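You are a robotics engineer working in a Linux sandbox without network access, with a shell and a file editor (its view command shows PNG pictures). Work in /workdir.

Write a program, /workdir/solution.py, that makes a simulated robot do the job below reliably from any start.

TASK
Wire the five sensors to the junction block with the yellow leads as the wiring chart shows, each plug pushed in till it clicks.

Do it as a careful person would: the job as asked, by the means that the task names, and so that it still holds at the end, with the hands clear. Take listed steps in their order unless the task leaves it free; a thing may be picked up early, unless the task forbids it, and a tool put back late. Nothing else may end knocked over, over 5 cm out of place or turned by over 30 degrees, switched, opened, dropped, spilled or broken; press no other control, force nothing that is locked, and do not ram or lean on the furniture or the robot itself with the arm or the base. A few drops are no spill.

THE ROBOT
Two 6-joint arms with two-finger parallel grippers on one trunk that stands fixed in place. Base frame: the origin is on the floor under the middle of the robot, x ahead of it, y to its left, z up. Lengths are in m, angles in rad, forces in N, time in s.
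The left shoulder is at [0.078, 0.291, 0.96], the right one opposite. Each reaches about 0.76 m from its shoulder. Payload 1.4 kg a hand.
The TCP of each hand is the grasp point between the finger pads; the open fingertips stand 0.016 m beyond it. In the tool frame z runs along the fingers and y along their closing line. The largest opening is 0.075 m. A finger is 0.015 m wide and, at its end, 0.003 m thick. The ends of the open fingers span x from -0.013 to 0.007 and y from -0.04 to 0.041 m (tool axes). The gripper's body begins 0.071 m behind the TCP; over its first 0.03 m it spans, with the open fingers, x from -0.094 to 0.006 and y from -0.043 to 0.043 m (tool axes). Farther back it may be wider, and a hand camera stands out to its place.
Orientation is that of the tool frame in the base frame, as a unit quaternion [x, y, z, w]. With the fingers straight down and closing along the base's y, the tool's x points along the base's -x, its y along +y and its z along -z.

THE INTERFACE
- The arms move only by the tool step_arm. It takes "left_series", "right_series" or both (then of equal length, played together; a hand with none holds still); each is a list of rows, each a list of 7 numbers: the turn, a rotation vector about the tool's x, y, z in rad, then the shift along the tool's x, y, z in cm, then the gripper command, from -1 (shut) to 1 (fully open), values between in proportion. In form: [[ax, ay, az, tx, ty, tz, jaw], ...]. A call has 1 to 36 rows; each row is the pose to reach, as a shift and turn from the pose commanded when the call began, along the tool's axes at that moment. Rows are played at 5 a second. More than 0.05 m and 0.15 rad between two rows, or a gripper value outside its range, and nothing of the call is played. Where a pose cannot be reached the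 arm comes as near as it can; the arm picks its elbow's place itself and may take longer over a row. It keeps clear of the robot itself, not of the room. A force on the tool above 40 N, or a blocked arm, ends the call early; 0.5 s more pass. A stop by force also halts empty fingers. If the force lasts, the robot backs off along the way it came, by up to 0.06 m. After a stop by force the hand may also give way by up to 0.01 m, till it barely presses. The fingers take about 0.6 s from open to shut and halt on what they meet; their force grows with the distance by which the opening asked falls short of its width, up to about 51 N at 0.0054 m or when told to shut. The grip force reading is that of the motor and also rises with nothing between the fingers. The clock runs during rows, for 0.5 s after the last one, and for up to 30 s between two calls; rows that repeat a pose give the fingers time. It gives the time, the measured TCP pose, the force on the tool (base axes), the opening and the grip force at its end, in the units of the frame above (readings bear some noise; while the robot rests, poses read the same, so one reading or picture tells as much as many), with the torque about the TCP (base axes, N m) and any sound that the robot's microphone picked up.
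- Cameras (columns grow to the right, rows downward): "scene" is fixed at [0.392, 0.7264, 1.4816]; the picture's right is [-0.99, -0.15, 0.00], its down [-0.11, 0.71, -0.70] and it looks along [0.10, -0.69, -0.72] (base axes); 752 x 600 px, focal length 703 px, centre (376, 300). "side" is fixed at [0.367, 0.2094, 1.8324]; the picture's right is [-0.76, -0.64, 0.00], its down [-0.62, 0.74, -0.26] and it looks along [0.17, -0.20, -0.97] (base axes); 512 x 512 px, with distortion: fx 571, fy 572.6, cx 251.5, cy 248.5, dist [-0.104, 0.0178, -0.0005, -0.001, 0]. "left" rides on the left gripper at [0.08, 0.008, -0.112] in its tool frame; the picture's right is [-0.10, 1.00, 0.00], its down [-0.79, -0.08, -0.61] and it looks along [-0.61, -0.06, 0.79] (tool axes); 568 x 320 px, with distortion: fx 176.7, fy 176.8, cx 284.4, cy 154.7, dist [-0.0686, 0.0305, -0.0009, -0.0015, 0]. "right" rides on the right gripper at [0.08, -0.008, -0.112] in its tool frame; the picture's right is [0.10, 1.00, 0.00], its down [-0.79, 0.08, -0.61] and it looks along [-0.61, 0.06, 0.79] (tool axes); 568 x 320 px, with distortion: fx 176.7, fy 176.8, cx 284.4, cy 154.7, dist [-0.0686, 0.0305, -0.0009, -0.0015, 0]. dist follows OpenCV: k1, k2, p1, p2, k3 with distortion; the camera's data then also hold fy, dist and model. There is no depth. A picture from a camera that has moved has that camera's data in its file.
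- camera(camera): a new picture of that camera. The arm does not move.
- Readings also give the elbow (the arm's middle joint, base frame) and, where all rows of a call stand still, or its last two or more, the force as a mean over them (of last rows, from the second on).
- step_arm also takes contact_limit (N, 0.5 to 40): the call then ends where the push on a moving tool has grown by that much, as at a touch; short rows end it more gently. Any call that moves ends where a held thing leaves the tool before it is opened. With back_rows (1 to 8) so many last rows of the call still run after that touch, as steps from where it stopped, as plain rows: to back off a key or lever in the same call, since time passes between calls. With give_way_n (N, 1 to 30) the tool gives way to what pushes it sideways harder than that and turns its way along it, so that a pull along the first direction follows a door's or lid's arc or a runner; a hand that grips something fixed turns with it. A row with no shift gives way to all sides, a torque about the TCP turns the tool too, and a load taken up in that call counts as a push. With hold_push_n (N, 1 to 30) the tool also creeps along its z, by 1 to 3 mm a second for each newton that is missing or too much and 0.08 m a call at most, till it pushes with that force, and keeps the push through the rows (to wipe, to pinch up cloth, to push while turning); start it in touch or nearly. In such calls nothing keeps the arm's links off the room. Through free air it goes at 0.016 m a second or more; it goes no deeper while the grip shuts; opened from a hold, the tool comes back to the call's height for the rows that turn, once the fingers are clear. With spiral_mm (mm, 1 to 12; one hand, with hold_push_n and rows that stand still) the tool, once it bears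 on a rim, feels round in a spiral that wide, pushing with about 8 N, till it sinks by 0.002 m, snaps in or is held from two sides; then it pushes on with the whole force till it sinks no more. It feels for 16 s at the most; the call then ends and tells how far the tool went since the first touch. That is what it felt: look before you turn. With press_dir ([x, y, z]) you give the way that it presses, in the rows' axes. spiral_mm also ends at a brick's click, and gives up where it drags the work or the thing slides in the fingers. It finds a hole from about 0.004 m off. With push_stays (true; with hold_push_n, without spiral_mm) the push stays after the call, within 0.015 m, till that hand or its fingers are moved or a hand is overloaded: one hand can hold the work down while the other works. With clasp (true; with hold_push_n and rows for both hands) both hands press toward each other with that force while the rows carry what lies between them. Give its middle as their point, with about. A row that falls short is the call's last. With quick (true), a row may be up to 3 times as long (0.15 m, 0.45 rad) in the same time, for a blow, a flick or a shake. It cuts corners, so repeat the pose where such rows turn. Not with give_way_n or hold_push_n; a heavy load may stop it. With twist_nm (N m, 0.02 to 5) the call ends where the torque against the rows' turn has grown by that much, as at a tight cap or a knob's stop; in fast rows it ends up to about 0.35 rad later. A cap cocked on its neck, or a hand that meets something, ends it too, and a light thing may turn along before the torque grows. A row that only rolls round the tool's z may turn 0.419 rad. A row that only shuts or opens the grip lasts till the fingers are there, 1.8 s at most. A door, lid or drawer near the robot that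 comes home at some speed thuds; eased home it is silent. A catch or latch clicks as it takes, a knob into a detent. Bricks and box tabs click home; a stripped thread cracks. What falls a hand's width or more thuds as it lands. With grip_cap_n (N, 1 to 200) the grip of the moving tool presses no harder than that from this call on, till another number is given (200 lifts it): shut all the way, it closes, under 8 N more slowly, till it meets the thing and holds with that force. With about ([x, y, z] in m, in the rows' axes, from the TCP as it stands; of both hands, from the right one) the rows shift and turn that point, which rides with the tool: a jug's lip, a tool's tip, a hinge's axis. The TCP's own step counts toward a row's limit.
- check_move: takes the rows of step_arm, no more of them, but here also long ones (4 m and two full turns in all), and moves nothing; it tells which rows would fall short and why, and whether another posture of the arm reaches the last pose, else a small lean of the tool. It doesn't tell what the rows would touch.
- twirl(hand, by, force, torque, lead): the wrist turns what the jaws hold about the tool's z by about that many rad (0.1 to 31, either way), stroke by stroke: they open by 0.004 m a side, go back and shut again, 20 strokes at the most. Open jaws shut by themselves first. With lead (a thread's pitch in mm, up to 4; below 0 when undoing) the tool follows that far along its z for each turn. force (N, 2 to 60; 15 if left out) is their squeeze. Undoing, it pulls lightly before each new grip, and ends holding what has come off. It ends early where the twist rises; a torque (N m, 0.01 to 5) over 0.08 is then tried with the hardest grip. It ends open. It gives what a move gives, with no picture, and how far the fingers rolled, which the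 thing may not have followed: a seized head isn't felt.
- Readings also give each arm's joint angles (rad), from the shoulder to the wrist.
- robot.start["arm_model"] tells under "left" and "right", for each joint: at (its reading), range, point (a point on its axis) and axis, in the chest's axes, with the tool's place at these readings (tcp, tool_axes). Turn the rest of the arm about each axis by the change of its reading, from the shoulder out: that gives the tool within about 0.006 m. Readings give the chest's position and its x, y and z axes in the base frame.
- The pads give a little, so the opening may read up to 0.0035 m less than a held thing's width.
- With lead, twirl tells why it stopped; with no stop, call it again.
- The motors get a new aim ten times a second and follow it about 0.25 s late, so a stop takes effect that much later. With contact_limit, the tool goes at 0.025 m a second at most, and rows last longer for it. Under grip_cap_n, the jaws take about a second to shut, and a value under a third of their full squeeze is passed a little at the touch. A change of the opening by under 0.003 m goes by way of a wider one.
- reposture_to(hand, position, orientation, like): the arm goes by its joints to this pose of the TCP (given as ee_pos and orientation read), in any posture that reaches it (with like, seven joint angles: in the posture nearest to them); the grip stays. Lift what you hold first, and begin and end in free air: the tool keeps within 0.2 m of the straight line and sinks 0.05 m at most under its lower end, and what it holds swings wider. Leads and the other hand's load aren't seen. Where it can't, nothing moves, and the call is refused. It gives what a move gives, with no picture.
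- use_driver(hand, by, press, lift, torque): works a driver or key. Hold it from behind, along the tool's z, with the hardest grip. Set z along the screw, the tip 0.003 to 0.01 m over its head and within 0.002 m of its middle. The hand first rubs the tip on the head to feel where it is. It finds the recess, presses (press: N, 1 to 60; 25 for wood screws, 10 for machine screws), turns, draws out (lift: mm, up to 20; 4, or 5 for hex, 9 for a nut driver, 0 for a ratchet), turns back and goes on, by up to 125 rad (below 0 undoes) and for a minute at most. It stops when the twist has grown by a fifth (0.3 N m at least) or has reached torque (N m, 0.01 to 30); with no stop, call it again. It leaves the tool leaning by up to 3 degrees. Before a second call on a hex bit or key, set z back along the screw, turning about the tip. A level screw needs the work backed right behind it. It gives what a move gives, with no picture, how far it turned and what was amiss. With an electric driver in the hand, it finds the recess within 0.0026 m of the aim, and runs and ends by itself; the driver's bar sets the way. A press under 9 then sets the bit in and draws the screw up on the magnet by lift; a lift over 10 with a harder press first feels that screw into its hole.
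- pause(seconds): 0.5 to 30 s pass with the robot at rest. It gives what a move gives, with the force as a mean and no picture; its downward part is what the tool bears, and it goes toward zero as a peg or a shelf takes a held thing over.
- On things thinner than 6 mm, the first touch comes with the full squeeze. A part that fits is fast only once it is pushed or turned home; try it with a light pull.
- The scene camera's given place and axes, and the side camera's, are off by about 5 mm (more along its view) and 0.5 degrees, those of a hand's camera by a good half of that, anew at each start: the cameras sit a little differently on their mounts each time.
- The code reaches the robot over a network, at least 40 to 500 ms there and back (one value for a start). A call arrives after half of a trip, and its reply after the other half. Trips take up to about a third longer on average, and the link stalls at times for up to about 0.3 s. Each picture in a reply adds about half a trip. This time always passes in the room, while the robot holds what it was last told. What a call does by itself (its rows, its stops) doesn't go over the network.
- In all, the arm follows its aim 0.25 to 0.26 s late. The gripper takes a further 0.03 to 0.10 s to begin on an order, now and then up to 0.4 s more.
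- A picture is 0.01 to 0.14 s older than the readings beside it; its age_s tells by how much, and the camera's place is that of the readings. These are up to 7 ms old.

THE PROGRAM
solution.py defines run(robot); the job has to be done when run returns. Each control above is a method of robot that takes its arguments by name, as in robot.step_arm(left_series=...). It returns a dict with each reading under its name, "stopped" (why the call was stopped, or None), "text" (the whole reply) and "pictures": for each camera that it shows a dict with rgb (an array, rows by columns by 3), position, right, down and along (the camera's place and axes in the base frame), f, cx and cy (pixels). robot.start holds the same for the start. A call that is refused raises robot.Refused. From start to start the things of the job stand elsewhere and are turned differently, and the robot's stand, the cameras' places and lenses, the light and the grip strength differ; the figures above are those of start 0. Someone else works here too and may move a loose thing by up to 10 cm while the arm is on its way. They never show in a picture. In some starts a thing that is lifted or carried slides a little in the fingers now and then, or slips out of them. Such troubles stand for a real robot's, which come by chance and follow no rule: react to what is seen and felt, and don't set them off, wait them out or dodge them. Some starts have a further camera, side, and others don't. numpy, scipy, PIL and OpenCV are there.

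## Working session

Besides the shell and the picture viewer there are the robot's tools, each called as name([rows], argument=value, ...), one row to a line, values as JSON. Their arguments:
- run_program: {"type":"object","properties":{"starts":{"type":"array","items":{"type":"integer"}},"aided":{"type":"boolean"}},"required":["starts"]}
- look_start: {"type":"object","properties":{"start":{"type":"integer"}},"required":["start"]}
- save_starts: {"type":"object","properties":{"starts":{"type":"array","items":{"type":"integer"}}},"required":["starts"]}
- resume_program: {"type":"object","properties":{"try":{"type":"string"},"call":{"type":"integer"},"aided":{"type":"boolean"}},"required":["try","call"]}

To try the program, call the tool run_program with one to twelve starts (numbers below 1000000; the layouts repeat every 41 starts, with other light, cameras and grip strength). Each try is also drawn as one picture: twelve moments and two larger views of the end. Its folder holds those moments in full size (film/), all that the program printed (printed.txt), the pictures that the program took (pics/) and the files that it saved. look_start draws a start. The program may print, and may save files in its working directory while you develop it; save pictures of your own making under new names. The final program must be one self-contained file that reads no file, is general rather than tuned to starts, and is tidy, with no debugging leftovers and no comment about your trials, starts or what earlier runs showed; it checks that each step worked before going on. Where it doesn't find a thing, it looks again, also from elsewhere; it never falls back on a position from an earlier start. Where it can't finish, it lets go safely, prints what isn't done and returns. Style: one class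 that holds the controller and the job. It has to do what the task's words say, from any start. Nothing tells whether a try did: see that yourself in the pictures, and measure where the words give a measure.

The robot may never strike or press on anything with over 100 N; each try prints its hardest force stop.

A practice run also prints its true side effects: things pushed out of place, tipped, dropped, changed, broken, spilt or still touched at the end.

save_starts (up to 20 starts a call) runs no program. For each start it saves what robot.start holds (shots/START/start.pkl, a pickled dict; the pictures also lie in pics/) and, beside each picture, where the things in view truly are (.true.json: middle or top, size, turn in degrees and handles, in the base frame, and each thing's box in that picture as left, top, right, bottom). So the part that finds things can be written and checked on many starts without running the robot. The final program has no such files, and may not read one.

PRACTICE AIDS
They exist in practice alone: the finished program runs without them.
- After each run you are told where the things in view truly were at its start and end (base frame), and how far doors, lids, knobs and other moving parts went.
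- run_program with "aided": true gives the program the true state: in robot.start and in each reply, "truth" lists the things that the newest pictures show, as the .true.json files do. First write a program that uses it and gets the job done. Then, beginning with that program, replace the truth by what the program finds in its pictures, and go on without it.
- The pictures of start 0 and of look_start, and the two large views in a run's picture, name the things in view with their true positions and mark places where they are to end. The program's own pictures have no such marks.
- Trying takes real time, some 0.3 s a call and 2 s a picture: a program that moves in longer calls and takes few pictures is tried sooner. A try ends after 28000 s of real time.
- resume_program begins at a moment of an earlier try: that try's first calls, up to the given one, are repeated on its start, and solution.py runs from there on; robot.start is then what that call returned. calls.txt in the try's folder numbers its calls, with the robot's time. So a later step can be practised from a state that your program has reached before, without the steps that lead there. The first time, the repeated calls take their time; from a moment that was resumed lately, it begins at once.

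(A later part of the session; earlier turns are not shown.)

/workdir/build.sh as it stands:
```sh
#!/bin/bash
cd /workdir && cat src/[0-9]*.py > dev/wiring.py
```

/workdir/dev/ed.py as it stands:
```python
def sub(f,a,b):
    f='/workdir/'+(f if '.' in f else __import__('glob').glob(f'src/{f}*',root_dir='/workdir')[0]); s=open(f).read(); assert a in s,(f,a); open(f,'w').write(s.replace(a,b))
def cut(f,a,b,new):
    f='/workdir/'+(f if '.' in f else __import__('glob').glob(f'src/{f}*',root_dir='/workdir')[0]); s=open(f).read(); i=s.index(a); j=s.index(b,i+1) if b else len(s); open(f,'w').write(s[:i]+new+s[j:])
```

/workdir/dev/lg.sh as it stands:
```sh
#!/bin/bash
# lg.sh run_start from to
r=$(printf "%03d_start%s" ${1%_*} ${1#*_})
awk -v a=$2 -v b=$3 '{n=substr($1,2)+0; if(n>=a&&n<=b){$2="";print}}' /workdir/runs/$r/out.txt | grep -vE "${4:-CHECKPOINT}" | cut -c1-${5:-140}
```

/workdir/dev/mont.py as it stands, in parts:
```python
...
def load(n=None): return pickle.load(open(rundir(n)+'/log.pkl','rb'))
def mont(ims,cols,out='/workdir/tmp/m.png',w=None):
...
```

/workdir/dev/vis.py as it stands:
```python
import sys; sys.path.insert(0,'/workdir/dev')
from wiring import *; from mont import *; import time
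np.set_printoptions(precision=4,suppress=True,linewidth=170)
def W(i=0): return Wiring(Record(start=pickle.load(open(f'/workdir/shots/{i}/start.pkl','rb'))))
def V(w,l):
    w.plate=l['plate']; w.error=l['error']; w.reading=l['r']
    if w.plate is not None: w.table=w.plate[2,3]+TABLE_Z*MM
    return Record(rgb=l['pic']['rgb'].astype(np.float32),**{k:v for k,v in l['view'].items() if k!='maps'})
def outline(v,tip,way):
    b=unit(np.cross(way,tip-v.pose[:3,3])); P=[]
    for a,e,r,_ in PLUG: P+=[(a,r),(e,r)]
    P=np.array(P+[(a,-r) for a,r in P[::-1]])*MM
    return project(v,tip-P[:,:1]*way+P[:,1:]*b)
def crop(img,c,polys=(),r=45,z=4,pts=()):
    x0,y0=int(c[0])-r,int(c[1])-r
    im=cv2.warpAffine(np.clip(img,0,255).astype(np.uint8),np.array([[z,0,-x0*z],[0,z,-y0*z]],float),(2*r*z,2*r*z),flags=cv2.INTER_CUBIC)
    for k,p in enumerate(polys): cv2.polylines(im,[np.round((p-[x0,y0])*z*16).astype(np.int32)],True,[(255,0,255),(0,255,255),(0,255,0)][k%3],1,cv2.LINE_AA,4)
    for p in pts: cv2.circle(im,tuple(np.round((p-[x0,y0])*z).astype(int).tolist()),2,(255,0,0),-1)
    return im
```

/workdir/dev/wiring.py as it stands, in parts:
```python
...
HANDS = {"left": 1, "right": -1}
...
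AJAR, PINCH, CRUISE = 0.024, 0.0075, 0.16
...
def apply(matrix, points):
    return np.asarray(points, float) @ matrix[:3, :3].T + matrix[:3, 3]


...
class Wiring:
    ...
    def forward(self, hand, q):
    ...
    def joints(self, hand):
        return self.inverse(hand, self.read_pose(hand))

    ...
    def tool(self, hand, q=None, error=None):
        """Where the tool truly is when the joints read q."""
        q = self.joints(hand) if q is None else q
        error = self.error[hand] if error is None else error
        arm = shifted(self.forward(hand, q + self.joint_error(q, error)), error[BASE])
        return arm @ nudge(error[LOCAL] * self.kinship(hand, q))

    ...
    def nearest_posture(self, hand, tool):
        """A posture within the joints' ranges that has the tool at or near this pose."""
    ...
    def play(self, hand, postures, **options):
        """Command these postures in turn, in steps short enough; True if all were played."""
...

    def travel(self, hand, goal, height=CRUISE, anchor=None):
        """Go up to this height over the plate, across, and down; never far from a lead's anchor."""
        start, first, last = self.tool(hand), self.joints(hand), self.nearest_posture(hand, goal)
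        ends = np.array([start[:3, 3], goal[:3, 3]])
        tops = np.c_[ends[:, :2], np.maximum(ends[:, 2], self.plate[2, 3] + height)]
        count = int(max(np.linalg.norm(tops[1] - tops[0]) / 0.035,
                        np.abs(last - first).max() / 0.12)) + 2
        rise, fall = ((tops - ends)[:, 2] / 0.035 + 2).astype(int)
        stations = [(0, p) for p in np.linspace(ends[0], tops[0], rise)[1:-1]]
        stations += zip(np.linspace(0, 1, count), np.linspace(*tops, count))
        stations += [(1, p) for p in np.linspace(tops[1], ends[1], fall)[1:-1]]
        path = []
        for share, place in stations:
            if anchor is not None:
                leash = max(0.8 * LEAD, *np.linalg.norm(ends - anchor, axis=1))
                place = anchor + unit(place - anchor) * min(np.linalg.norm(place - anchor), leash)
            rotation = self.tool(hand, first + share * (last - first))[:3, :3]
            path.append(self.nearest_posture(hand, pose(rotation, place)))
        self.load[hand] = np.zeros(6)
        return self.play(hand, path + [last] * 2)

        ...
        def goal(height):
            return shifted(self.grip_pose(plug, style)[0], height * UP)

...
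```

View /workdir/tmp/m.png

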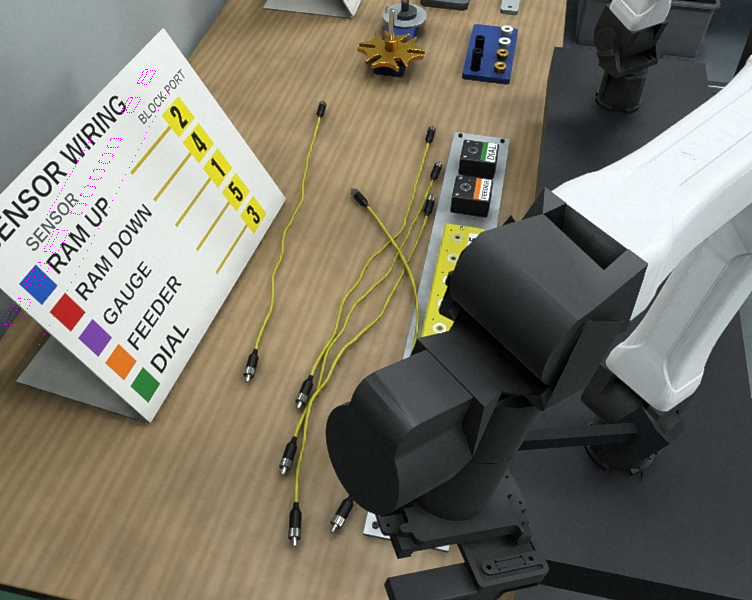

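```bash
cd /workdir; cat > dev/t11.py <<'E'
import sys; sys.path.insert(0,'/workdir/dev')
from vis import *
ims=[]
for i in range(20):
    w=W(i); P=w.robot.start['pictures']
    print(i,np.round(P['scene']['position'],2),np.round(P['scene']['along'],2),round(P['scene']['f']),P['scene']['rgb'].shape[:2],np.round(P['side']['position'],2) if 'side' in P else '',np.round(w.reading['left_ee_pos'],2),np.round(w.reading['right_ee_pos'],2))
    ims.append(lab(cv2.resize(P['scene']['rgb'],(376,300),interpolation=cv2.INTER_AREA),i))
print(w.links['left']); mont(ims,5)
E
python3 dev/t11.py | tr -s ' '
```

```text
0 [0.39 0.73 1.48] [ 0.1 -0.69 -0.72] 703 (600, 752) [0.37 0.21 1.83] [0.3 0.16 0.97] [ 0.26 -0.47 1.01]
1 [ 0.68 -0.47 1.66] [-0.25 0.51 -0.82] 707 (600, 752) [ 0.16 -0.09 1.86] [0.35 0.31 0.97] [ 0.3 -0.39 0.97]
2 [ 0.85 -0.52 1.5 ] [-0.33 0.57 -0.75] 659 (600, 752) [0.33 0.25 1.81] [0.25 0.48 1. ] [ 0.31 -0.11 0.97]
3 [0.45 0.61 1.69] [-0.09 -0.47 -0.88] 796 (600, 752) [0.07 0. 1.84] [0.25 0.48 1.03] [ 0.32 -0.09 0.97]
4 [ 0.11 -0.43 1.72] [ 0.27 0.43 -0.86] 588 (600, 752) [ 0.75 -0. 1.85] [0.37 0.22 0.97] [ 0.28 -0.43 0.97]
5 [0.7 0.72 1.59] [-0.22 -0.52 -0.83] 667 (600, 752) [0.25 0.03 1.88] [0.21 0.51 0.97] [ 0.3 -0.41 0.97]
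6 [ 0.32 -0.65 1.63] [ 0.17 0.57 -0.81] 814 (600, 752) [0.3 0.31 1.83] [0.26 0.46 0.97] [ 0.26 -0.47 1.02]
7 [ 0.62 -0.62 1.5 ] [-0.23 0.67 -0.71] 712 (600, 752) [ 0. -0.06 1.77] [0.22 0.5 0.97] [ 0.29 -0.42 1.02]
8 [0.55 0.53 1.66] [-0.16 -0.47 -0.87] 666 (600, 752) [ 0. -0.12 1.8 ] [0.28 0.44 0.97] [ 0.24 -0.49 0.99]
9 [0.23 0.7 1.52] [ 0.14 -0.62 -0.77] 731 (600, 752) [ 0.03 -0.25 1.78] [0.28 0.18 1.02] [ 0.28 -0.44 0.97]
10 [ 0.38 -0.81 1.43] [ 0.17 0.78 -0.6 ] 824 (600, 752) [0.38 0.07 1.89] [0.25 0.48 0.97] [ 0.27 -0.45 1.02]
11 [ 0.2 -0.49 1.69] [ 0.14 0.54 -0.83] 824 (600, 752) [0.39 0.15 1.88] [0.2 0.52 1. ] [ 0.3 -0.39 0.97]
12 [0.54 1.09 2.3 ] [-0.12 -0.5 -0.86] 824 (600, 752) [-0.08 0.96 1.18] [0.32 0.24 1.03] [0.27 0. 0.97]
13 [ 0.14 -1.04 1.63] [ 0.27 0.72 -0.64] 824 (600, 752) [0.55 0.26 1.83] [0.28 0.44 0.97] [ 0.31 -0.14 1.03]
14 [0.78 0.75 1.42] [-0.29 -0.71 -0.64] 697 (600, 752) [ 0.15 -0.14 2.18] [0.25 0.48 0.97] [ 0.27 -0.45 1.01]
15 [ 0.38 -0.76 1.48] [ 0.09 0.68 -0.73] 732 (600, 752) [ 0.7 -0.01 1.82] [0.3 0.16 0.97] [ 0.31 -0.12 1. ]
16 [0.22 0.57 1.69] [ 0.18 -0.45 -0.88] 783 (600, 752) [ 0.19 -0.1 1.84] [0.22 0.49 0.97] [ 0.29 -0.42 1. ]
17 [ 0.54 -0.6 1.54] [-0.13 0.6 -0.79] 732 (600, 752) [0.24 1. 1.14] [0.34 0.21 0.97] [ 0.27 -0.05 0.97]
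18 [ 0.43 -0.79 1.46] [-0.04 0.71 -0.71] 685 (600, 752) [ 0.06 -0.32 2.1 ] [0.32 0.1 0.97] [ 0.24 -0.48 0.97]
19 [0.71 0.44 1.68] [-0.28 -0.38 -0.88] 582 (600, 752) [0.15 0.1 1.83] [0.3 0.14 0.97] [ 0.35 -0.2 0.97]
namespace(foot=array([0.06 , 0.2999, 0.96 ]), shoulder=np.float64(0.020008400332280907), upper=np.float64(0.26399890100514867), fore=np.float64(0.2522393085534208), bend=np.float64(1.3306405362769345), wrist=np.float64(0.07402680106508808), tool=array([0.044 , 0. , 0.1663]), ranges=array([[-3.0194, 2.5831],
 [-1.5359, 2.0595],
 [-1.5359, 1.4835],
 [-1.5359, 1.5359],
 [-1.5359, 1.5359],
 [-2.0595, 2.0595]]))
```

View /workdir/tmp/m.png

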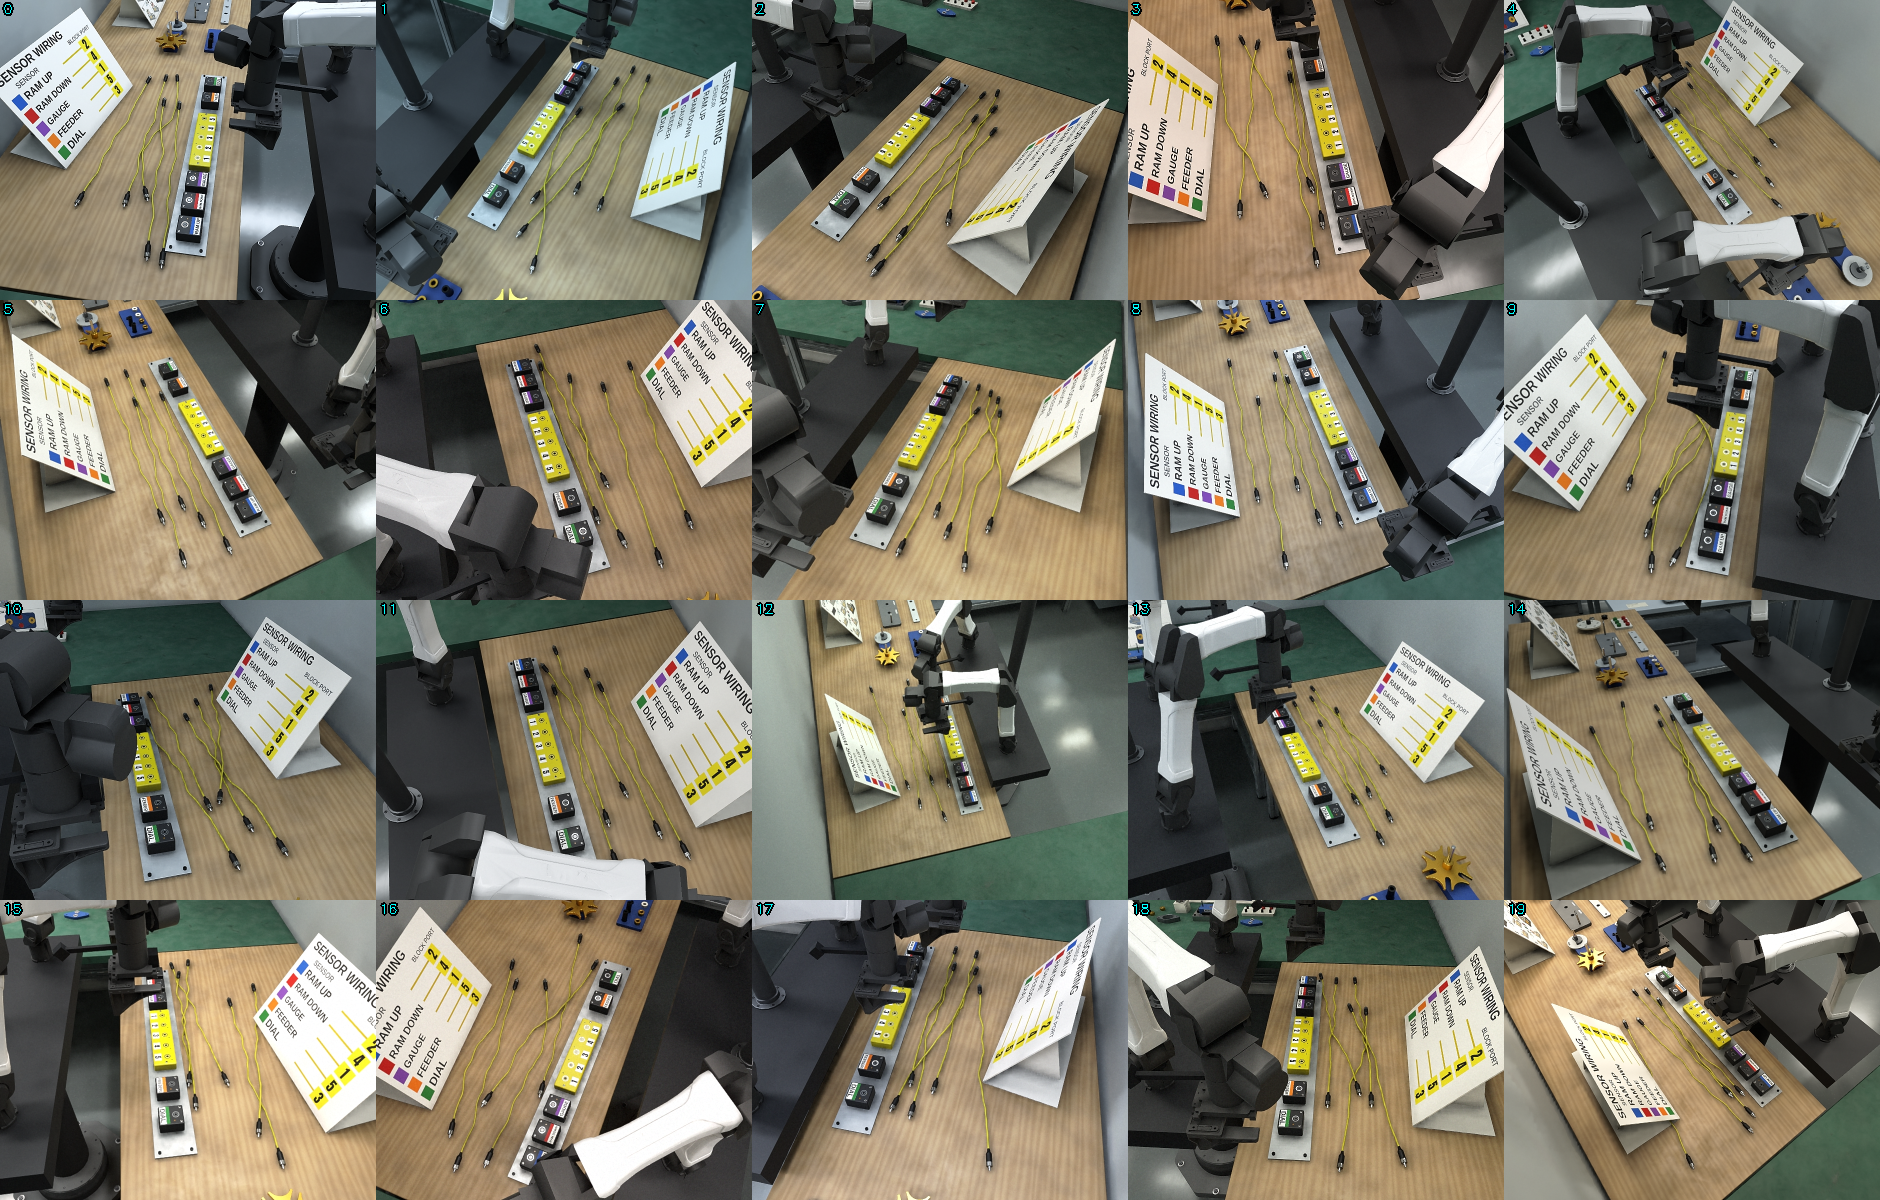

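```bash
cd /workdir; cat > tmp/e.py <<'E'
import sys; sys.path.insert(0,'/workdir/dev')
from ed import *
sub('20','''    def travel(self, hand, goal, height=CRUISE, anchor=None):
        """Go up to this height over the plate, across, and down; never far from a lead's anchor."""
        start, first, last = self.tool(hand), self.joints(hand), self.nearest_posture(hand, goal)
        ends = np.array([start[:3, 3], goal[:3, 3]])
''','''    def route(self, hand, goal, height, anchor=None):
        """Postures up to this height over the plate, across, and down; all near a lead's anchor."""
        first, last = self.joints(hand), self.nearest_posture(hand, goal)
        first[0] = np.clip(first[0], -1.3, 1.3) if abs(first[0]) < 1.5 else 0.6 * HANDS[hand]
        ends = np.array([self.tool(hand, first)[:3, 3], goal[:3, 3]])
''')
sub('20','''        first[0] = np.clip(first[0], -1.3, 1.3) if abs(first[0]) < 1.5 else 0.6 * HANDS[hand]
''','''        if self.parked(hand):
            first[0] = 0.6 * HANDS[hand]
''')
cut('20','''        self.load[hand] = np.zeros(6)
        return self.play(hand, path + [last] * 2)''',None,'''        return path + [last]

    def travel(self, hand, goal, height=CRUISE, anchor=None):
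        path = self.route(hand, goal, height, anchor)
        self.load[hand] = np.zeros(6)
        return self.play(hand, path + path[-1:])

    def parked(self, hand):
        return HANDS[hand] * self.joints(hand)[0] > 1.5

    def park(self, hand):
        """Swing an arm out to its side, clear of the other arm and of the cameras' views."""
        if self.parked(hand):
            return
        ahead, aside = (np.array([HANDS[hand] * swing, 0, 0, 1.35, 0, 0]) for swing in (0.6, 1.75))
        path = [ahead] if self.plate is None else self.route(hand, self.tool(hand, ahead), 0.2)
        self.load[hand] = np.zeros(6)
        self.play(hand, path + [aside])
''')
E
python3 tmp/e.py; ./build.sh; cat > tmp/t.py <<'E'
import sys; sys.path.insert(0,'/workdir/dev')
from vis import *
w=W(0); print(w.links['right'].ranges[0])
for q in ([0.6,0,0,1.35,0,0],[0.6,-0.1,0.1,1.35,0,0],[1.75,-0.1,0.1,1.35,0,0]): T=w.forward('left',np.array(q)); print(T[:3,3],apply(T,[0.087,0,-0.125]),apply(T,[-0.094,0,-0.08]))
E
python3 tmp/t.py; cp dev/sol_job.py solution.py
```

```text
[-2.5831  3.0194]
[0.2869 0.4551 1.0398] [0.1942 0.3917 1.1427] [0.3481 0.497  1.1384]
[0.2651 0.4402 1.0385] [0.1725 0.3768 1.1414] [0.3263 0.4821 1.1371]
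[0.0157 0.5444 1.0385] [0.0357 0.434  1.1414] [0.0025 0.6174 1.1371]
```

```bash
cd /workdir; python3 - <<'E'
import sys; sys.path.insert(0,'/workdir/dev')
from ed import *
sub('20','''        ahead, aside = (np.array([HANDS[hand] * swing, 0, 0, 1.35, 0, 0]) for swing in (0.6, 1.75))
''','''        ahead, aside = (np.array([HANDS[hand] * swing, -0.1, 0.15, 1.35, 0, 0])
                        for swing in (0.6, 1.75))
''')
E
./build.sh
```

```text
(no output)
```

run_program(starts=[5,7,9,12,18,3], aided=true)

```text
start 5: the program ran to its end; ended at 574 s after 400 calls; force stops 0; side effects: none; picture: runs/025_start5/film.png
truly, at the start (base frame, m): sensor lead middle [0.48, 0.232, 0.743]; sensor plug middle [0.495, 0.509, 0.747], turned -2.0 degrees; sensor plug middle [0.465, -0.045, 0.747], turned -3.0 degrees; sensor lead middle [0.515, 0.144, 0.743]; sensor plug middle [0.527, 0.421, 0.747], turned -2.0 degrees; sensor plug middle [0.503, -0.133, 0.747], turned -2.0 degrees; sensor lead middle [0.585, 0.218, 0.743]; sensor plug middle [0.612, 0.494, 0.747], turned -3.0 degrees; sensor plug middle [0.558, -0.058, 0.747], turned -2.0 degrees; sensor lead middle [0.622, 0.093, 0.743]; sensor plug middle [0.623, 0.37, 0.747], turned 1.0 degrees; sensor plug middle [0.62, -0.185, 0.747], turned 0.0 degrees; sensor lead middle [0.55, 0.078, 0.743]; sensor plug middle [0.557, 0.355, 0.747], turned -1.0 degrees; sensor plug middle [0.544, -0.199, 0.747], turned -1.0 degrees; foot bush middle [0.397, -0.408, 0.755], turned 180.0 degrees
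truly, at the end (base frame, m): sensor lead middle [0.497, 0.225, 0.842]; sensor plug middle [0.416, 0.305, 0.793], turned -135.0 degrees; sensor plug middle [0.415, 0.223, 0.786], turned 180.0 degrees; sensor lead middle [0.512, 0.016, 0.813]; sensor plug middle [0.415, 0.056, 0.786], turned 0.0 degrees; sensor plug middle [0.515, -0.088, 0.747], turned 31.0 degrees; sensor lead middle [0.585, 0.218, 0.743]; sensor plug middle [0.612, 0.494, 0.747], turned -3.0 degrees; sensor plug middle [0.558, -0.058, 0.747], turned -2.0 degrees; sensor lead middle [0.622, 0.093, 0.743]; sensor plug middle [0.623, 0.37, 0.747], turned 1.0 degrees; sensor plug middle [0.62, -0.185, 0.747], turned 0.0 degrees; sensor lead middle [0.55, 0.078, 0.743]; sensor plug middle [0.557, 0.355, 0.747], turned 2.0 degrees; sensor plug middle [0.544, -0.199, 0.747], turned 1.0 degrees; wiring chart middle [0.794, 0.029, 0.873], turned -94.0 degrees

start 7: the program ran to its end; ended at 857 s after 595 calls; force stops 0; side effects: none; picture: runs/025_start7/film.png
truly, at the start (base frame, m): sensor lead middle [0.396, 0.021, 0.743]; sensor plug middle [0.425, 0.296, 0.747], turned -103.0 degrees; sensor plug middle [0.387, -0.256, 0.747], turned 167.0 degrees; sensor lead middle [0.413, 0.147, 0.743]; sensor plug middle [0.394, 0.424, 0.747], turned 7.0 degrees; sensor plug middle [0.432, -0.129, 0.747], turned 12.0 degrees; sensor lead middle [0.47, 0.097, 0.743]; sensor plug middle [0.477, 0.373, 0.747], turned 3.0 degrees; sensor plug middle [0.477, -0.178, 0.747], turned -3.0 degrees; sensor lead middle [0.517, 0.032, 0.743]; sensor plug middle [0.498, 0.306, 0.747], turned -2.0 degrees; sensor plug middle [0.539, -0.242, 0.747], turned 10.0 degrees; sensor lead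 middle [0.517, 0.138, 0.745]; sensor plug middle [0.444, 0.403, 0.747], turned 7.0 degrees; sensor plug middle [0.568, -0.13, 0.747], turned 3.0 degrees; spacer sleeve middle [0.342, -0.458, 0.767], turned 180.0 degrees
truly, at the end (base frame, m): sensor lead middle [0.4, 0.179, 0.848]; sensor plug middle [0.317, 0.255, 0.793], turned -179.0 degrees; sensor plug middle [0.314, 0.174, 0.785], turned -146.0 degrees; sensor lead middle [0.394, -0.01, 0.799]; sensor plug middle [0.314, 0.006, 0.785], turned 46.0 degrees; sensor plug middle [0.317, -0.095, 0.793], turned -45.0 degrees; sensor lead middle [0.456, 0.187, 0.771]; sensor plug middle [0.454, 0.334, 0.747], turned -68.0 degrees; sensor plug middle [0.315, 0.048, 0.786], turned -179.0 degrees; sensor lead middle [0.517, 0.032, 0.743]; sensor plug middle [0.497, 0.307, 0.747], turned 14.0 degrees; sensor plug middle [0.539, -0.243, 0.747], turned 16.0 degrees; sensor lead middle [0.458, 0.148, 0.749]; sensor plug middle [0.422, 0.42, 0.747], turned 2.0 degrees; sensor plug middle [0.554, -0.107, 0.747], turned -147.0 degrees; wiring chart middle [0.699, 0.206, 0.873], turned -96.0 degrees

start 9: the program ran to its end; ended at 655 s after 394 calls; force stops 0; side effects: none; picture: runs/025_start9/film.png
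truly, at the start (base frame, m): sensor lead middle [0.364, 0.139, 0.745]; sensor plug middle [0.379, 0.409, 0.747], turned 13.0 degrees; sensor plug middle [0.317, -0.132, 0.747], turned 179.0 degrees; sensor lead middle [0.323, 0.117, 0.749]; sensor plug middle [0.333, 0.385, 0.747], turned -15.0 degrees; sensor plug middle [0.429, -0.126, 0.747], turned -135.0 degrees; sensor lead middle [0.373, -0.031, 0.743]; sensor plug middle [0.415, 0.242, 0.747], turned -6.0 degrees; sensor plug middle [0.343, -0.304, 0.747], turned -1.0 degrees; sensor lead middle [0.369, 0.058, 0.743]; sensor plug middle [0.41, 0.331, 0.747], turned 5.0 degrees; sensor plug middle [0.319, -0.214, 0.747], turned -4.0 degrees; sensor lead middle [0.517, -0.059, 0.743]; sensor plug middle [0.492, 0.217, 0.747], turned 6.0 degrees; sensor plug middle [0.542, -0.335, 0.747], turned 6.0 degrees; spacer sleeve middle [0.292, -0.508, 0.767], turned 180.0 degrees
truly, at the end (base frame, m): sensor lead middle [0.355, 0.157, 0.806]; sensor plug middle [0.267, 0.205, 0.793], turned -89.0 degrees; sensor plug middle [0.264, 0.124, 0.785], turned -169.0 degrees; sensor lead middle [0.41, 0.141, 0.753]; sensor plug middle [0.321, 0.394, 0.747], turned 25.0 degrees; sensor plug middle [0.414, -0.13, 0.747], turned 87.0 degrees; sensor lead middle [0.382, 0.006, 0.786]; sensor plug middle [0.416, 0.208, 0.747], turned -172.0 degrees; sensor plug middle [0.264, -0.002, 0.785], turned -180.0 degrees; sensor lead middle [0.348, -0.053, 0.814]; sensor plug middle [0.264, -0.044, 0.785], turned 0.0 degrees; sensor plug middle [0.267, -0.145, 0.793], turned 45.0 degrees; sensor lead middle [0.517, -0.059, 0.743]; sensor plug middle [0.492, 0.217, 0.747], turned 6.0 degrees; sensor plug middle [0.542, -0.335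, 0.747], turned 6.0 degrees; wiring chart middle [0.658, 0.099, 0.873], turned -97.0 degrees

start 12: the program ran to its end; ended at 444 s after 327 calls; force stops 0; side effects: none; picture: runs/025_start12/film.png
truly, at the start (base frame, m): sensor lead middle [0.321, 0.075, 0.743]; sensor plug middle [0.32, 0.352, 0.747], turned 1.0 degrees; sensor plug middle [0.323, -0.203, 0.747], turned 1.0 degrees; sensor lead middle [0.386, 0.045, 0.743]; sensor plug middle [0.386, 0.322, 0.747], turned 6.0 degrees; sensor plug middle [0.379, -0.232, 0.747], turned 1.0 degrees; sensor lead middle [0.403, 0.217, 0.743]; sensor plug middle [0.373, 0.493, 0.747], turned 9.0 degrees; sensor plug middle [0.435, -0.058, 0.747], turned -82.0 degrees; sensor lead middle [0.437, 0.139, 0.743]; sensor plug middle [0.458, 0.415, 0.747], turned -4.0 degrees; sensor plug middle [0.416, -0.138, 0.747], turned 0.0 degrees; sensor lead middle [0.526, 0.046, 0.743]; sensor plug middle [0.49, 0.321, 0.747], turned 8.0 degrees; sensor plug middle [0.562, -0.229, 0.747], turned 8.0 degrees; wiring chart middle [0.655, 0.17, 0.873], turned -81.0 degrees
truly, at the end (base frame, m): sensor lead middle [0.454, 0.07, 0.749]; sensor plug middle [0.351, 0.283, 0.747], turned -139.0 degrees; sensor plug middle [0.328, -0.073, 0.748], turned -7.0 degrees; sensor lead middle [0.386, 0.045, 0.743]; sensor plug middle [0.386, 0.322, 0.747], turned 159.0 degrees; sensor plug middle [0.379, -0.232, 0.747], turned 4.0 degrees; sensor lead middle [0.403, 0.217, 0.743]; sensor plug middle [0.373, 0.493, 0.747], turned 13.0 degrees; sensor plug middle [0.435, -0.058, 0.747], turned -74.0 degrees; sensor lead middle [0.437, 0.139, 0.743]; sensor plug middle [0.458, 0.415, 0.747], turned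 1.0 degrees; sensor plug middle [0.416, -0.138, 0.747], turned 1.0 degrees; sensor lead middle [0.526, 0.046, 0.743]; sensor plug middle [0.49, 0.321, 0.747], turned 8.0 degrees; sensor plug middle [0.562, -0.229, 0.747], turned 10.0 degrees; guide bush middle [0.247, -0.498, 0.753], turned 180.0 degrees

start 18: the program ran to its end; ended at 1009 s after 650 calls; force stops 0; side effects: none; picture: runs/025_start18/film.png
truly, at the start (base frame, m): sensor lead middle [0.446, 0.021, 0.743]; sensor plug middle [0.455, 0.298, 0.747], turned -3.0 degrees; sensor plug middle [0.439, -0.256, 0.747], turned -2.0 degrees; sensor lead middle [0.449, 0.052, 0.744]; sensor plug middle [0.397, 0.324, 0.747], turned -93.0 degrees; sensor plug middle [0.519, -0.214, 0.747], turned -71.0 degrees; sensor lead middle [0.564, -0.13, 0.745]; sensor plug middle [0.503, 0.139, 0.747], turned -164.0 degrees; sensor plug middle [0.61, -0.403, 0.747], turned 11.0 degrees; sensor lead middle [0.518, -0.15, 0.744]; sensor plug middle [0.556, 0.123, 0.747], turned -116.0 degrees; sensor plug middle [0.472, -0.422, 0.747], turned -12.0 degrees; sensor lead middle [0.541, 0.028, 0.744]; sensor plug middle [0.524, 0.304, 0.747], turned -1.0 degrees; sensor plug middle [0.551, -0.249, 0.747], turned -169.0 degrees; foot bush middle [0.347, -0.608, 0.755], turned 180.0 degrees
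truly, at the end (base frame, m): sensor lead middle [0.42, -0.008, 0.796]; sensor plug middle [0.367, 0.104, 0.793], turned -137.0 degrees; sensor plug middle [0.364, 0.024, 0.786], turned 179.0 degrees; sensor lead middle [0.429, -0.123, 0.802]; sensor plug middle [0.364, -0.144, 0.785], turned -11.0 degrees; sensor plug middle [0.367, -0.245, 0.794], turned -45.0 degrees; sensor lead middle [0.477, 0.031, 0.747]; sensor plug middle [0.43, 0.303, 0.747], turned -13.0 degrees; sensor plug middle [0.547, -0.236, 0.747], turned 17.0 degrees; sensor lead middle [0.425, 0.071, 0.79]; sensor plug middle [0.366, 0.175, 0.793], turned -135.0 degrees; sensor plug middle [0.365, -0.101, 0.785], turned -179.0 degrees; sensor lead middle [0.444, 0.094, 0.791]; sensor plug middle [0.391, 0.263, 0.753], turned -175.0 degrees; sensor plug middle [0.364, -0.018, 0.786], turned 179.0 degrees; pump cover middle [0.05, 0.765, 0.747], turned -5.0 degrees

start 3: the program ran to its end; ended at 662 s after 418 calls; force stops 0; side effects: none; picture: runs/025_start3/film.png
truly, at the start (base frame, m): sensor lead middle [0.394, 0.126, 0.743]; sensor plug middle [0.402, 0.402, 0.747], turned -2.0 degrees; sensor plug middle [0.379, -0.15, 0.747], turned -4.0 degrees; sensor lead middle [0.368, 0.036, 0.743]; sensor plug middle [0.371, 0.314, 0.747], turned 6.0 degrees; sensor plug middle [0.365, -0.241, 0.747], turned 1.0 degrees; sensor lead middle [0.44, -0.054, 0.744]; sensor plug middle [0.381, 0.217, 0.747], turned -86.0 degrees; sensor plug middle [0.506, -0.323, 0.747], turned 20.0 degrees; sensor lead middle [0.563, -0.06, 0.744]; sensor plug middle [0.501, 0.207, 0.747], turned -12.0 degrees; sensor plug middle [0.583, -0.335, 0.747], turned 3.0 degrees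; sensor lead middle [0.516, -0.024, 0.743]; sensor plug middle [0.567, 0.248, 0.747], turned -16.0 degrees; sensor plug middle [0.458, -0.295, 0.747], turned -107.0 degrees; wiring chart middle [0.718, 0.036, 0.873], turned -98.0 degrees
truly, at the end (base frame, m): sensor lead middle [0.395, 0.126, 0.743]; sensor plug middle [0.402, 0.403, 0.747], turned 13.0 degrees; sensor plug middle [0.379, -0.15, 0.747], turned 2.0 degrees; sensor lead middle [0.4, 0.139, 0.785]; sensor plug middle [0.369, 0.291, 0.748], turned 102.0 degrees; sensor plug middle [0.314, 0.124, 0.785], turned -180.0 degrees; sensor lead middle [0.442, -0.053, 0.744]; sensor plug middle [0.387, 0.219, 0.747], turned -81.0 degrees; sensor plug middle [0.506, -0.323, 0.747], turned 29.0 degrees; sensor lead middle [0.563, -0.06, 0.744]; sensor plug middle [0.501, 0.207, 0.747], turned -12.0 degrees; sensor plug middle [0.583, -0.335, 0.747], turned 3.0 degrees; sensor lead middle [0.516, -0.024, 0.743]; sensor plug middle [0.567, 0.248, 0.747], turned -16.0 degrees; sensor plug middle [0.458, -0.295, 0.747], turned -107.0 degrees; foot bush middle [0.297, -0.553, 0.755], turned 180.0 degrees
```

```bash
cd /workdir; cat > dev/sm.py <<'E'
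# one line per attempt
import sys,re,glob
for d in sorted(glob.glob('/workdir/runs/%03d_start%s'%(int(sys.argv[1]),sys.argv[2] if len(sys.argv)>2 else '*'))):
    print('==',d[-11:]); cur=''
    for l in open(d+'/out.txt'):
        t=l.split(); n=t[0][1:] if t else ''
        if re.search(r'\] (PLUG|SHIFT|DRAG)',l):
            if cur: print(cur)
            x=re.findall(r'-?\d*\.\d*',l.split('[',2)[2])[:2]; h=re.search(r"'(l|r)",l)
            cur=f"{n} {t[2][0]}{t[3] if t[2]=='PLUG' else ''}{h.group(1) if h else '-'} {float(x[0])*1000:.0f},{float(x[1])*1000:.0f}" if len(x)>1 else l.strip()
        elif ' high ' in l: cur+=' high'
        elif ' shut ' in l: cur+=' o%.1f'%(1000*float(t[3]))
        elif 'walled est' in l and 'err' in l: cur+=(' U' if 'unw' in l else ' w')
        elif 'touch est' in l and 'err' in l: cur+=' t'+l.split('tilt')[-1].split()[0]
        elif 'snap' in l: cur+=' OK'
        elif '>>' in l: cur+=' {'+' '.join(t[4:])[:60]+'}'
        elif 'Error' in l or 'NOTE' in l: cur+=' !'+l.strip()[:100]
    print(cur, l.split(']')[0])
E
sed -i "s/x=re.findall(r'-?\\\\d\*\\\\.\\\\d\*',l.split('\[',2)\[2\])/x=re.findall(r'-?\\\\d*\\\\.\\\\d*',(l+'[').split('[',2)[2])/" dev/sm.py; python3 dev/sm.py 25
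```

```text
== 025_start12
23 P0- 58,-344
23 Sr 85,-240 o12.3
41 P0l 89,-259 o12.3 w t3 t3 t3 t2 t2 t2 t2
173 P0- 81,-277
173 Sl 85,-200 o12.1
194 P0l 77,-207 o12.1 w t0 t0 t0 t0 t0 t1 t1 [321 430s
== 025_start18
23 P0r 76,-192 o12.2 w t3 OK
68 P7l 110,313 o12.2 w t1 OK
114 P4l 31,388 high o12.2 w t1 OK
161 P8r 174,-126 o12.2 w t2 OK
210 P3r 110,-357 o11.9 w t1 OK
256 P6l 208,106 o10.8
273 P6l 216,105 o12.6 w t2 t4 t2 t2 t1 t1 t1 OK
410 P1r 132,-165 o12.2 w t2 OK
456 P5l 142,154 o12.2 {left hand out of reach, approached as far as the arm can: ro} {left hand out of reach, approached as far as the arm can: ro} {left hand out of reach, approached as far as the arm can: ro} {left hand out of reach, approached as far as the arm can: ro} {left hand out of reach, approached as far as the arm can: ro} {left hand out of reach, approached as far as the arm can: ro} {left hand out of reach, approached as far as the arm can: ro} {left hand out of reach, approached as far as the arm can: ro} {left hand out of reach, approached as far as the arm can: ro} {left hand out of reach, approached as far as the arm can: ro}
615 P5l 101,242 o13.0 {stopped in row 3 (left hand): the held thing left the tool; }
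650 P5- 27,326
[650 1008s] SHIFT None [650 1008s
== /025_start3
23 P0r 51,-280 high o12.4 w t3 OK
71 P7l 64,234 o12.4 w t2 t2 t3 t3 t3 t3 t2
204 P7l 54,247 high o12.4 {left hand out of reach, approached as far as the arm can: ro} {left hand out of reach, approached as far as the arm can: ro} {left hand out of reach, approached as far as the arm can: ro} {left hand out of reach, approached as far as the arm can: ro} {left hand out of reach, approached as far as the arm can: ro} {left hand out of reach, approached as far as the arm can: ro} {left hand out of reach, approached as far as the arm can: ro} {left hand out of reach, approached as far as the arm can: ro} {left hand out of reach, approached as far as the arm can: ro} {left hand out of reach, approached as far as the arm can: ro} {left hand out of reach, approached as far as the arm can: ro} {left hand out of reach, approached as far as the arm can: ro} {left hand out of reach, approached as far as the arm can: ro} {left hand out of reach, approached as far as the arm can: ro} {left hand out of reach, approached as far as the arm can: ro} {left hand out of reach, approached as far as the arm can: ro} {left hand out of reach, approached as far as the arm can: ro}
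367 P7- 54,252
367 Sl 140,280 high o13.2 {stopped in row 1 (left hand): the held thing left the tool; }
389 P7l 58,263 o13.2 {stopped in row 3 (left hand): the held thing left the tool; } [413 654s
== /025_start5
23 P0l 50,-185 high o12.5 w t2 t3 t4 OK
99 P7l 89,333 o12.2 w t1 t1 t0 OK
172 P4l 112,276 o12.2 w t5 t5 t5 t5 OK
262 P8r 103,-237 o12.7 w t25 t98 t98 t88
387 P8r 98,-233
392 P8- 98,-233
392 Sr 85,-320
398 P8r 98,-233 [400 574s
== /025_start7
23 P0r 72,-341 o12.4 w t2 t1 t1 OK
91 P7l 106,175 o12.4 w t0 OK
132 P4l 80,337 o12.4 w t1 t1 t1 OK
203 P8r 120,-172 o12.4 w t1 OK
250 P3r 162,-263 o12.4 w t2 OK
292 P6l 174,129 o14.5
310 P6l 169,130 high o12.4 w t3 t5 t1 t2 t1 t1 t1
450 P6- 132,161
450 Sl 140,240 o12.7
467 P6l 138,239 o12.6 w t11 t10 t10 t11 t5 t6 t6 [589 843s
== /025_start9
23 P0r 53,-171 o12.3 w t1 t1 t1 OK
96 P7l 130,312 o12.3 w t1 OK
142 P4l 147,288 o12.3 w t1 OK
188 P8r 68,-192 o12.3 w t2 t0 t0 OK
262 P3r 79,-345 o12.3 w t1 t2 t1 OK
333 P6l 151,79 o13.7
354 P6l 154,83 high o6.7
372 P6- 140,90
372 Sl 170,160 o12.6 {stopped in row 6 (left hand): the held thing left the tool; }
392 P6l 152,160 [394 654s
```

```bash
cd /workdir; sed -i "s/elif '>>' in l: cur+=.*/elif '>>' in l: cur+=' R' if 'out of reach' in l else ' LEFT' if 'left the tool' in l else ' {'+' '.join(t[4:])[:60]+'}'/" dev/sm.py; dev/lg.sh 25_12 55 95 'again|over' | tr -s ' '; dev/lg.sh 25_3 85 125 'again|over'| tr -s ' '; dev/lg.sh 25_9 38 62 | tr -s ' '
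```

```text
[63 pivot 4.4 [21.9 17.2 9.3 2.5 -6.9 -6.7 -6.7] 5.9
[65 flat est [ 5.7 -0.6 41. ] 10 0 tilt 1 err [-8. 1.6 3.7] tilt 0 at [28. 87. -3.]
[68 walled est [ 0.7 -0.3 41.9] 8 0.22 tilt 1 err [-0.8 0. 3.5] tilt 1 at [36. 87. 36.]
[75 touch est [ 0.7 -0.3 41.9] 8 0.22 tilt 0 err [-1.1 -0.5 2.8] tilt 3 at [ 0. 84. 20.]
[76 press 4 [-1.6 0.4 -0.4] [3.2 0.8 4.2]
[77 press 9 [-1.8 0.7 -1.9] [1. 0.3 6.4]
[78 press 15 [-2.5 1. -3.3] [ 0.7 0.5 10.5]
[79 failed est [ 0.7 -0.3 41.9] 8 0.22 tilt 0 err [-2.1 -0.9 2.5] tilt 2 at [ 0. 84. 17.]
[80 press 1 [-1.2 1.3 -2.6] [ 2.4 -0.8 2.3]
[89 touch est [ 0.7 -0.3 41.9] 8 0.22 tilt 0 err [-1.6 -0. 2.6] tilt 3 at [ 4. 83. 22.]
[90 press 4 [ 1.8 -0.4 1.8] [0. 0.3 6. ]
[91 press 9 [ 1.5 -0.9 1.7] [ 1.6 -0.2 9.6]
[92 press 15 [1.7 0. 1.2] [-0.4 -0.9 15.2]
[93 failed est [ 0.7 -0.3 41.9] 8 0.22 tilt 0 err [-2.1 -1.1 2. ] tilt 2 at [ 4. 83. 22.]
[94 press 1 [ 2.1 -0.7 2. ] [-2.1 0.3 1.6]
[92 pivot 4.4 [23.5 13.1 2.2 -0.7 -2.2 -2.3 -2.3] 4.8
[94 flat est [ 9. 0.2 47.8] 16 0 tilt 1 err [-3.5 0.7 -0.1] tilt 14 at [ 25. 236. 9.]
[97 walled est [ 4.5 0.1 43.6] 1 0.22 tilt 14 err [-2.1 -0.1 5.9] tilt 13 at [ 31. 236. 45.]
[107 touch est [ 4.5 0.1 43.6] 1 0.22 tilt 1 err [-2. -1.2 5.1] tilt 2 at [ 2. 165. 28.]
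[108 press 4 [-2.4 1.7 1.6] [ 2.8 -1.9 3.6]
[109 press 9 [-2.6 1.5 -0. ] [ 2.9 -0.7 7.3]
[110 press 15 [-2.8 1.1 -1.2] [-0.1 0.1 11.7]
[111 failed est [ 4.5 0.1 43.6] 1 0.22 tilt 0 err [-2.7 -1.2 4.4] tilt 2 at [ 2. 165. 25.]
[112 press 1 [-3. 1.2 -0.4] [-2.5 0.8 1. ]
[123 touch est [ 4.5 0.1 43.6] 1 0.22 tilt 0 err [-2.5 -0.2 4.7] tilt 2 at [ 5. 165. 30.]
[124 press 4 [-0.2 -0.3 4.8] [ 2. -0.4 4.6]
[125 press 9 [-0.6 -0.5 4.3] [ 2.2 -0.7 9. ]
[44 pivot 3.8 [27. 16.9 4.1 -2.1 -2.2 -2.3] 5.3
[46 flat est [ 8.4 -1. 46.3] 16 0 tilt 0 err [-3.8 -0.4 0.6] tilt 2 at [28. 83. 0.]
[49 walled est [ 7.9 -1.1 45.7] 16 0.3 tilt 1 err [-0.1 0.9 -0.6] tilt 1 at [36. 84. 35.]
[53 over est [ 7.9 -1.1 45.7] 16 0.3 tilt 0 err [-1.8 2.6 -0.5] tilt 1 at [-3. 86. 30.]
[53 again est [ 7.4 -0.4 44.2] 15 0.28 tilt 1 err [-1.7 1.8 1.1] tilt 1 at [-3. 86. 30.]
[56 touch est [ 7.9 -1.1 45.7] 16 0.3 tilt 0 err [-0.5 4.6 -0.9] tilt 1 at [-4. 85. 22.]
[57 press 4 [-0.9 -2.1 -2. ] [0.8 3.1 4.3]
[58 press 9 [-0.9 -2.6 -2.9] [0.8 0.9 8.4]
[59 press 15 [-0.9 -3.2 -3.9] [ 1.3 0.3 14. ]
[60 failed est [ 7.9 -1.1 45.7] 16 0.3 tilt 0 err [-2.9 4.8 -2.7] tilt 2 at [-4. 85. 22.]
[61 press 1 [-0.3 -2.5 -2.2] [-2. -3.7 -0.2]
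```

```bash
cd /workdir; cat > dev/fa.py <<'E'
# first attempt after each pivot: errors
import sys,re,glob
for d in sorted(glob.glob('/workdir/runs/%03d_start*'%int(sys.argv[1]))):
    st=0
    for l in open(d+'/out.txt'):
        g=lambda:re.sub(r' +',' ',l.split('err')[1].split('tilt')[0].strip()); at=lambda:re.sub(r'[ .]+',' ',l.split(' at ')[1].strip())
        if 'PLUG' in l: sock=l.split()[3]+(re.search(r"'(l|r)",l) or 'xx')[1]
        if 'err' in l:
            if 'walled est' in l: cur=f"{d.split('start')[1]} {l.split()[0][1:]} s{sock} w{g()}"; st=1
            elif st==1 and 'over est' in l: cur+=f' o{g()}'
            elif st==1 and 'again est' in l: cur+=f' a{g()} {at()}'
            elif st==1 and 'touch est' in l: cur+=f' t{g()} {at()}'
            elif st==1 and 'failed est' in l: print(cur,at()); st=0
        if st==1 and 'look' in l and 'False' in l: cur+=' NOREG'
        if st==1 and 'snap' in l: print(cur,'OK'); st=0
E
python3 dev/fa.py 25
```

```text
12 68 s0l w[-0.8 0. 3.5] o[-1.4 -0.7 3. ] a[-2.8 -0.7 3.7] [ 1 84 28 ] t[-1.1 -0.5 2.8] [ 0 84 20 ] [ 0 84 17 ]
12 221 s0l w[-1.6 -0.6 2.2] o[-0.8 -0.4 2.1] a[-1.2 -0.5 3. ] [ 1 84 29 ] t[-1. -0.2 1.5] [-1 84 21 ] [-1 84 18 ]
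18 49 s0r w[-0.7 0.1 0. ] o[-0.6 0.5 1.1] a[-0.6 0.4 1.7] [ 1 84 31 ] t[-1.1 1.7 -0.5] [ 2 87 25 ] OK
18 97 s7l w[-0.4 -0.4 1.6] o[-0.8 -0.1 1.5] a[-1.6 -0.3 2.6] [ 3 168 36 ] t[-1. -1.5 1.1] [ 2 165 29 ] OK
18 143 s4l w[-0.4 0.3 1.2] o[-1.4 -0.3 0.8] a[-1.8 -0.4 1.7] [ 1 -82 24 ] t[-1.6 -0.7 0.1] [ 1 -86 22 ] OK
18 191 s8r w[-0.2 0.1 0.5] o[-0.2 -0.6 0.8] a[-0.6 -0.1 2. ] [ 4 -185 38 ] t[ 0.3 -0.7 0.1] [ 1 -185 29 ] OK
18 239 s3r w[-0.7 0. 1.8] o[-0.5 0.3 1.4] a[-0.9 0.3 2. ] [ 1 -43 27 ] t[ 0.7 -0.2 0.8] [ -1 -42 21 ] OK
18 303 s6l w[-1. 0.2 2.4] o[-1.3 0.4 2.6] a[-2.5 0.4 3.8] [ 1 237 34 ] t[-1.4 0.4 2. ] [ 5 234 30 ] [ 5 234 30 ]
18 438 s1r w[-0.7 -0.4 2.5] o[-0.4 0.6 1.4] a[-1.4 0.6 2.1] [ 1 40 28 ] t[-0.3 0.4 1.6] [-0 42 21 ] OK
3 55 s0r w[-1.2 0.8 2.8] o[-1.4 0.3 3.5] a[-2. 0.1 3.4] [ 1 83 25 ] t[-0.6 0.9 1.7] [ 0 84 21 ] OK
3 97 s7l w[-2.1 -0.1 5.9] o[-2.3 -0.8 5.4] a[-2.6 -0.7 5.7] [ 2 165 30 ] t[-2. -1.2 5.1] [ 2 165 28 ] [ 2 165 25 ]
5 50 s0l w[-0.5 -0.6 1.6] o[-0.7 0.1 2. ] a[-0.9 -0. 2. ] [ 3 83 29 ] t[-1.3 -0.8 1.9] [ 3 82 22 ] [ 2 82 22 ]
5 127 s7l w[-2.8 -0.6 5. ] o[-2.5 -0.2 3.9] a[-2.3 -0.3 5. ] [ 3 165 34 ] t[-3.3 -1.2 4.1] [ 5 164 30 ] [ 5 164 30 ]
5 201 s4l w[-0.5 -1.4 1.1] o[-0.7 -1.1 2. ] a[-1.4 -0.6 2.8] [ -0 -85 28 ] t[-0.8 -2.6 1. ] [ 1 -86 22 ] [ 1 -86 22 ]
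5 293 s8r w[-1.9 0.4 -3.9] o[-2.6 0.3 -3.5] a[-2.4 0.2 -3.7] [ 3 -187 40 ] t[-2.5 -0.1 -3.8] [ 2 -185 33 ] o[-14. -0.5 -13.5] a[-7.2 -0.8 -9.6] [ 12 -185 58 ] t[-8.7 -1.2 -9.8] [ 6 -187 43 ] [ -23 -207 17 ]
7 47 s0r w[-1.3 0.1 1.5] o[-1.7 0.9 2.6] a[-2.8 0.7 4.1] [ 0 81 22 ] t[-0.2 3.4 2. ] [-1 87 22 ] [-1 87 22 ]
7 116 s7l w[-1.5 0.1 3.2] o[-1.3 -0.8 2.7] a[-2. -0.4 3.3] [ 3 164 34 ] t[-1.4 -0.2 1.6] [ 3 164 30 ] OK
7 157 s4l w[-0.9 0.3 1.7] o[-1.1 0. 2.1] a[-1.6 0.7 2.4] [ -0 -82 28 ] t[-1.1 -0.1 1.9] [ 2 -85 22 ] [ 2 -85 22 ]
7 233 s8r w[-1.6 -0.1 2.5] o[-1.4 0.1 3. ] a[-1.7 0.2 3.7] [ 3 -186 36 ] t[-1.2 1. 2. ] [ 1 -185 29 ] OK
7 276 s3r w[-1.1 -0.1 1.8] o[-1. 0.7 2.1] a[-1.2 0.5 2.4] [ 1 -38 29 ] t[-1.3 -0.9 1.7] [ 2 -42 22 ] OK
7 341 s6l w[-1. -0.4 3.1] o[-1.5 -0.5 3.4] a[-2.5 -0.5 3.5] [ 3 236 34 ] t[-0.4 -0.6 3. ] [ 2 235 28 ] [ 2 235 25 ]
7 495 s6l w[-2.7 -0.6 6.1] o[-2.6 -0.9 5.6] a[-3.5 -0.8 5.8] [ 6 234 32 ] t[-2. -0.6 5.7] [ 5 235 27 ] [ 5 235 25 ]
9 49 s0r w[-0.1 0.9 -0.6] o[-1.8 2.6 -0.5] a[-1.7 1.8 1.1] [-3 86 30 ] t[-0.5 4.6 -0.9] [-4 85 22 ] [-4 85 22 ]
9 124 s7l w[-0.8 0.4 1.6] o[-1.3 0.1 0.3] a[-2.1 -0.2 2.6] [ 2 166 38 ] t[-0.1 0.2 0.8] [ 1 165 29 ] OK
9 169 s4l w[-1.7 -0.6 2.2] o[-1.9 -0.2 2.2] a[-2. 0.1 3.4] [ 2 -84 28 ] t[-0.9 -0.9 0.8] [ 1 -84 22 ] OK
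9 215 s8r w[-0.8 0.5 1.3] o[-1.3 0.2 1.7] a[-1.5 0.5 1.5] [ 2 -186 36 ] t[-0.3 0.3 0.6] [ 3 -184 30 ] [ 3 -184 30 ]
9 290 s3r w[-1.9 -0.2 3.5] o[-1.1 0.6 3. ] a[-1.7 0.5 3.3] [ 2 -43 26 ] t[-1.9 0. 2.3] [ 2 -42 22 ] [ -0 -42 17 ]
```

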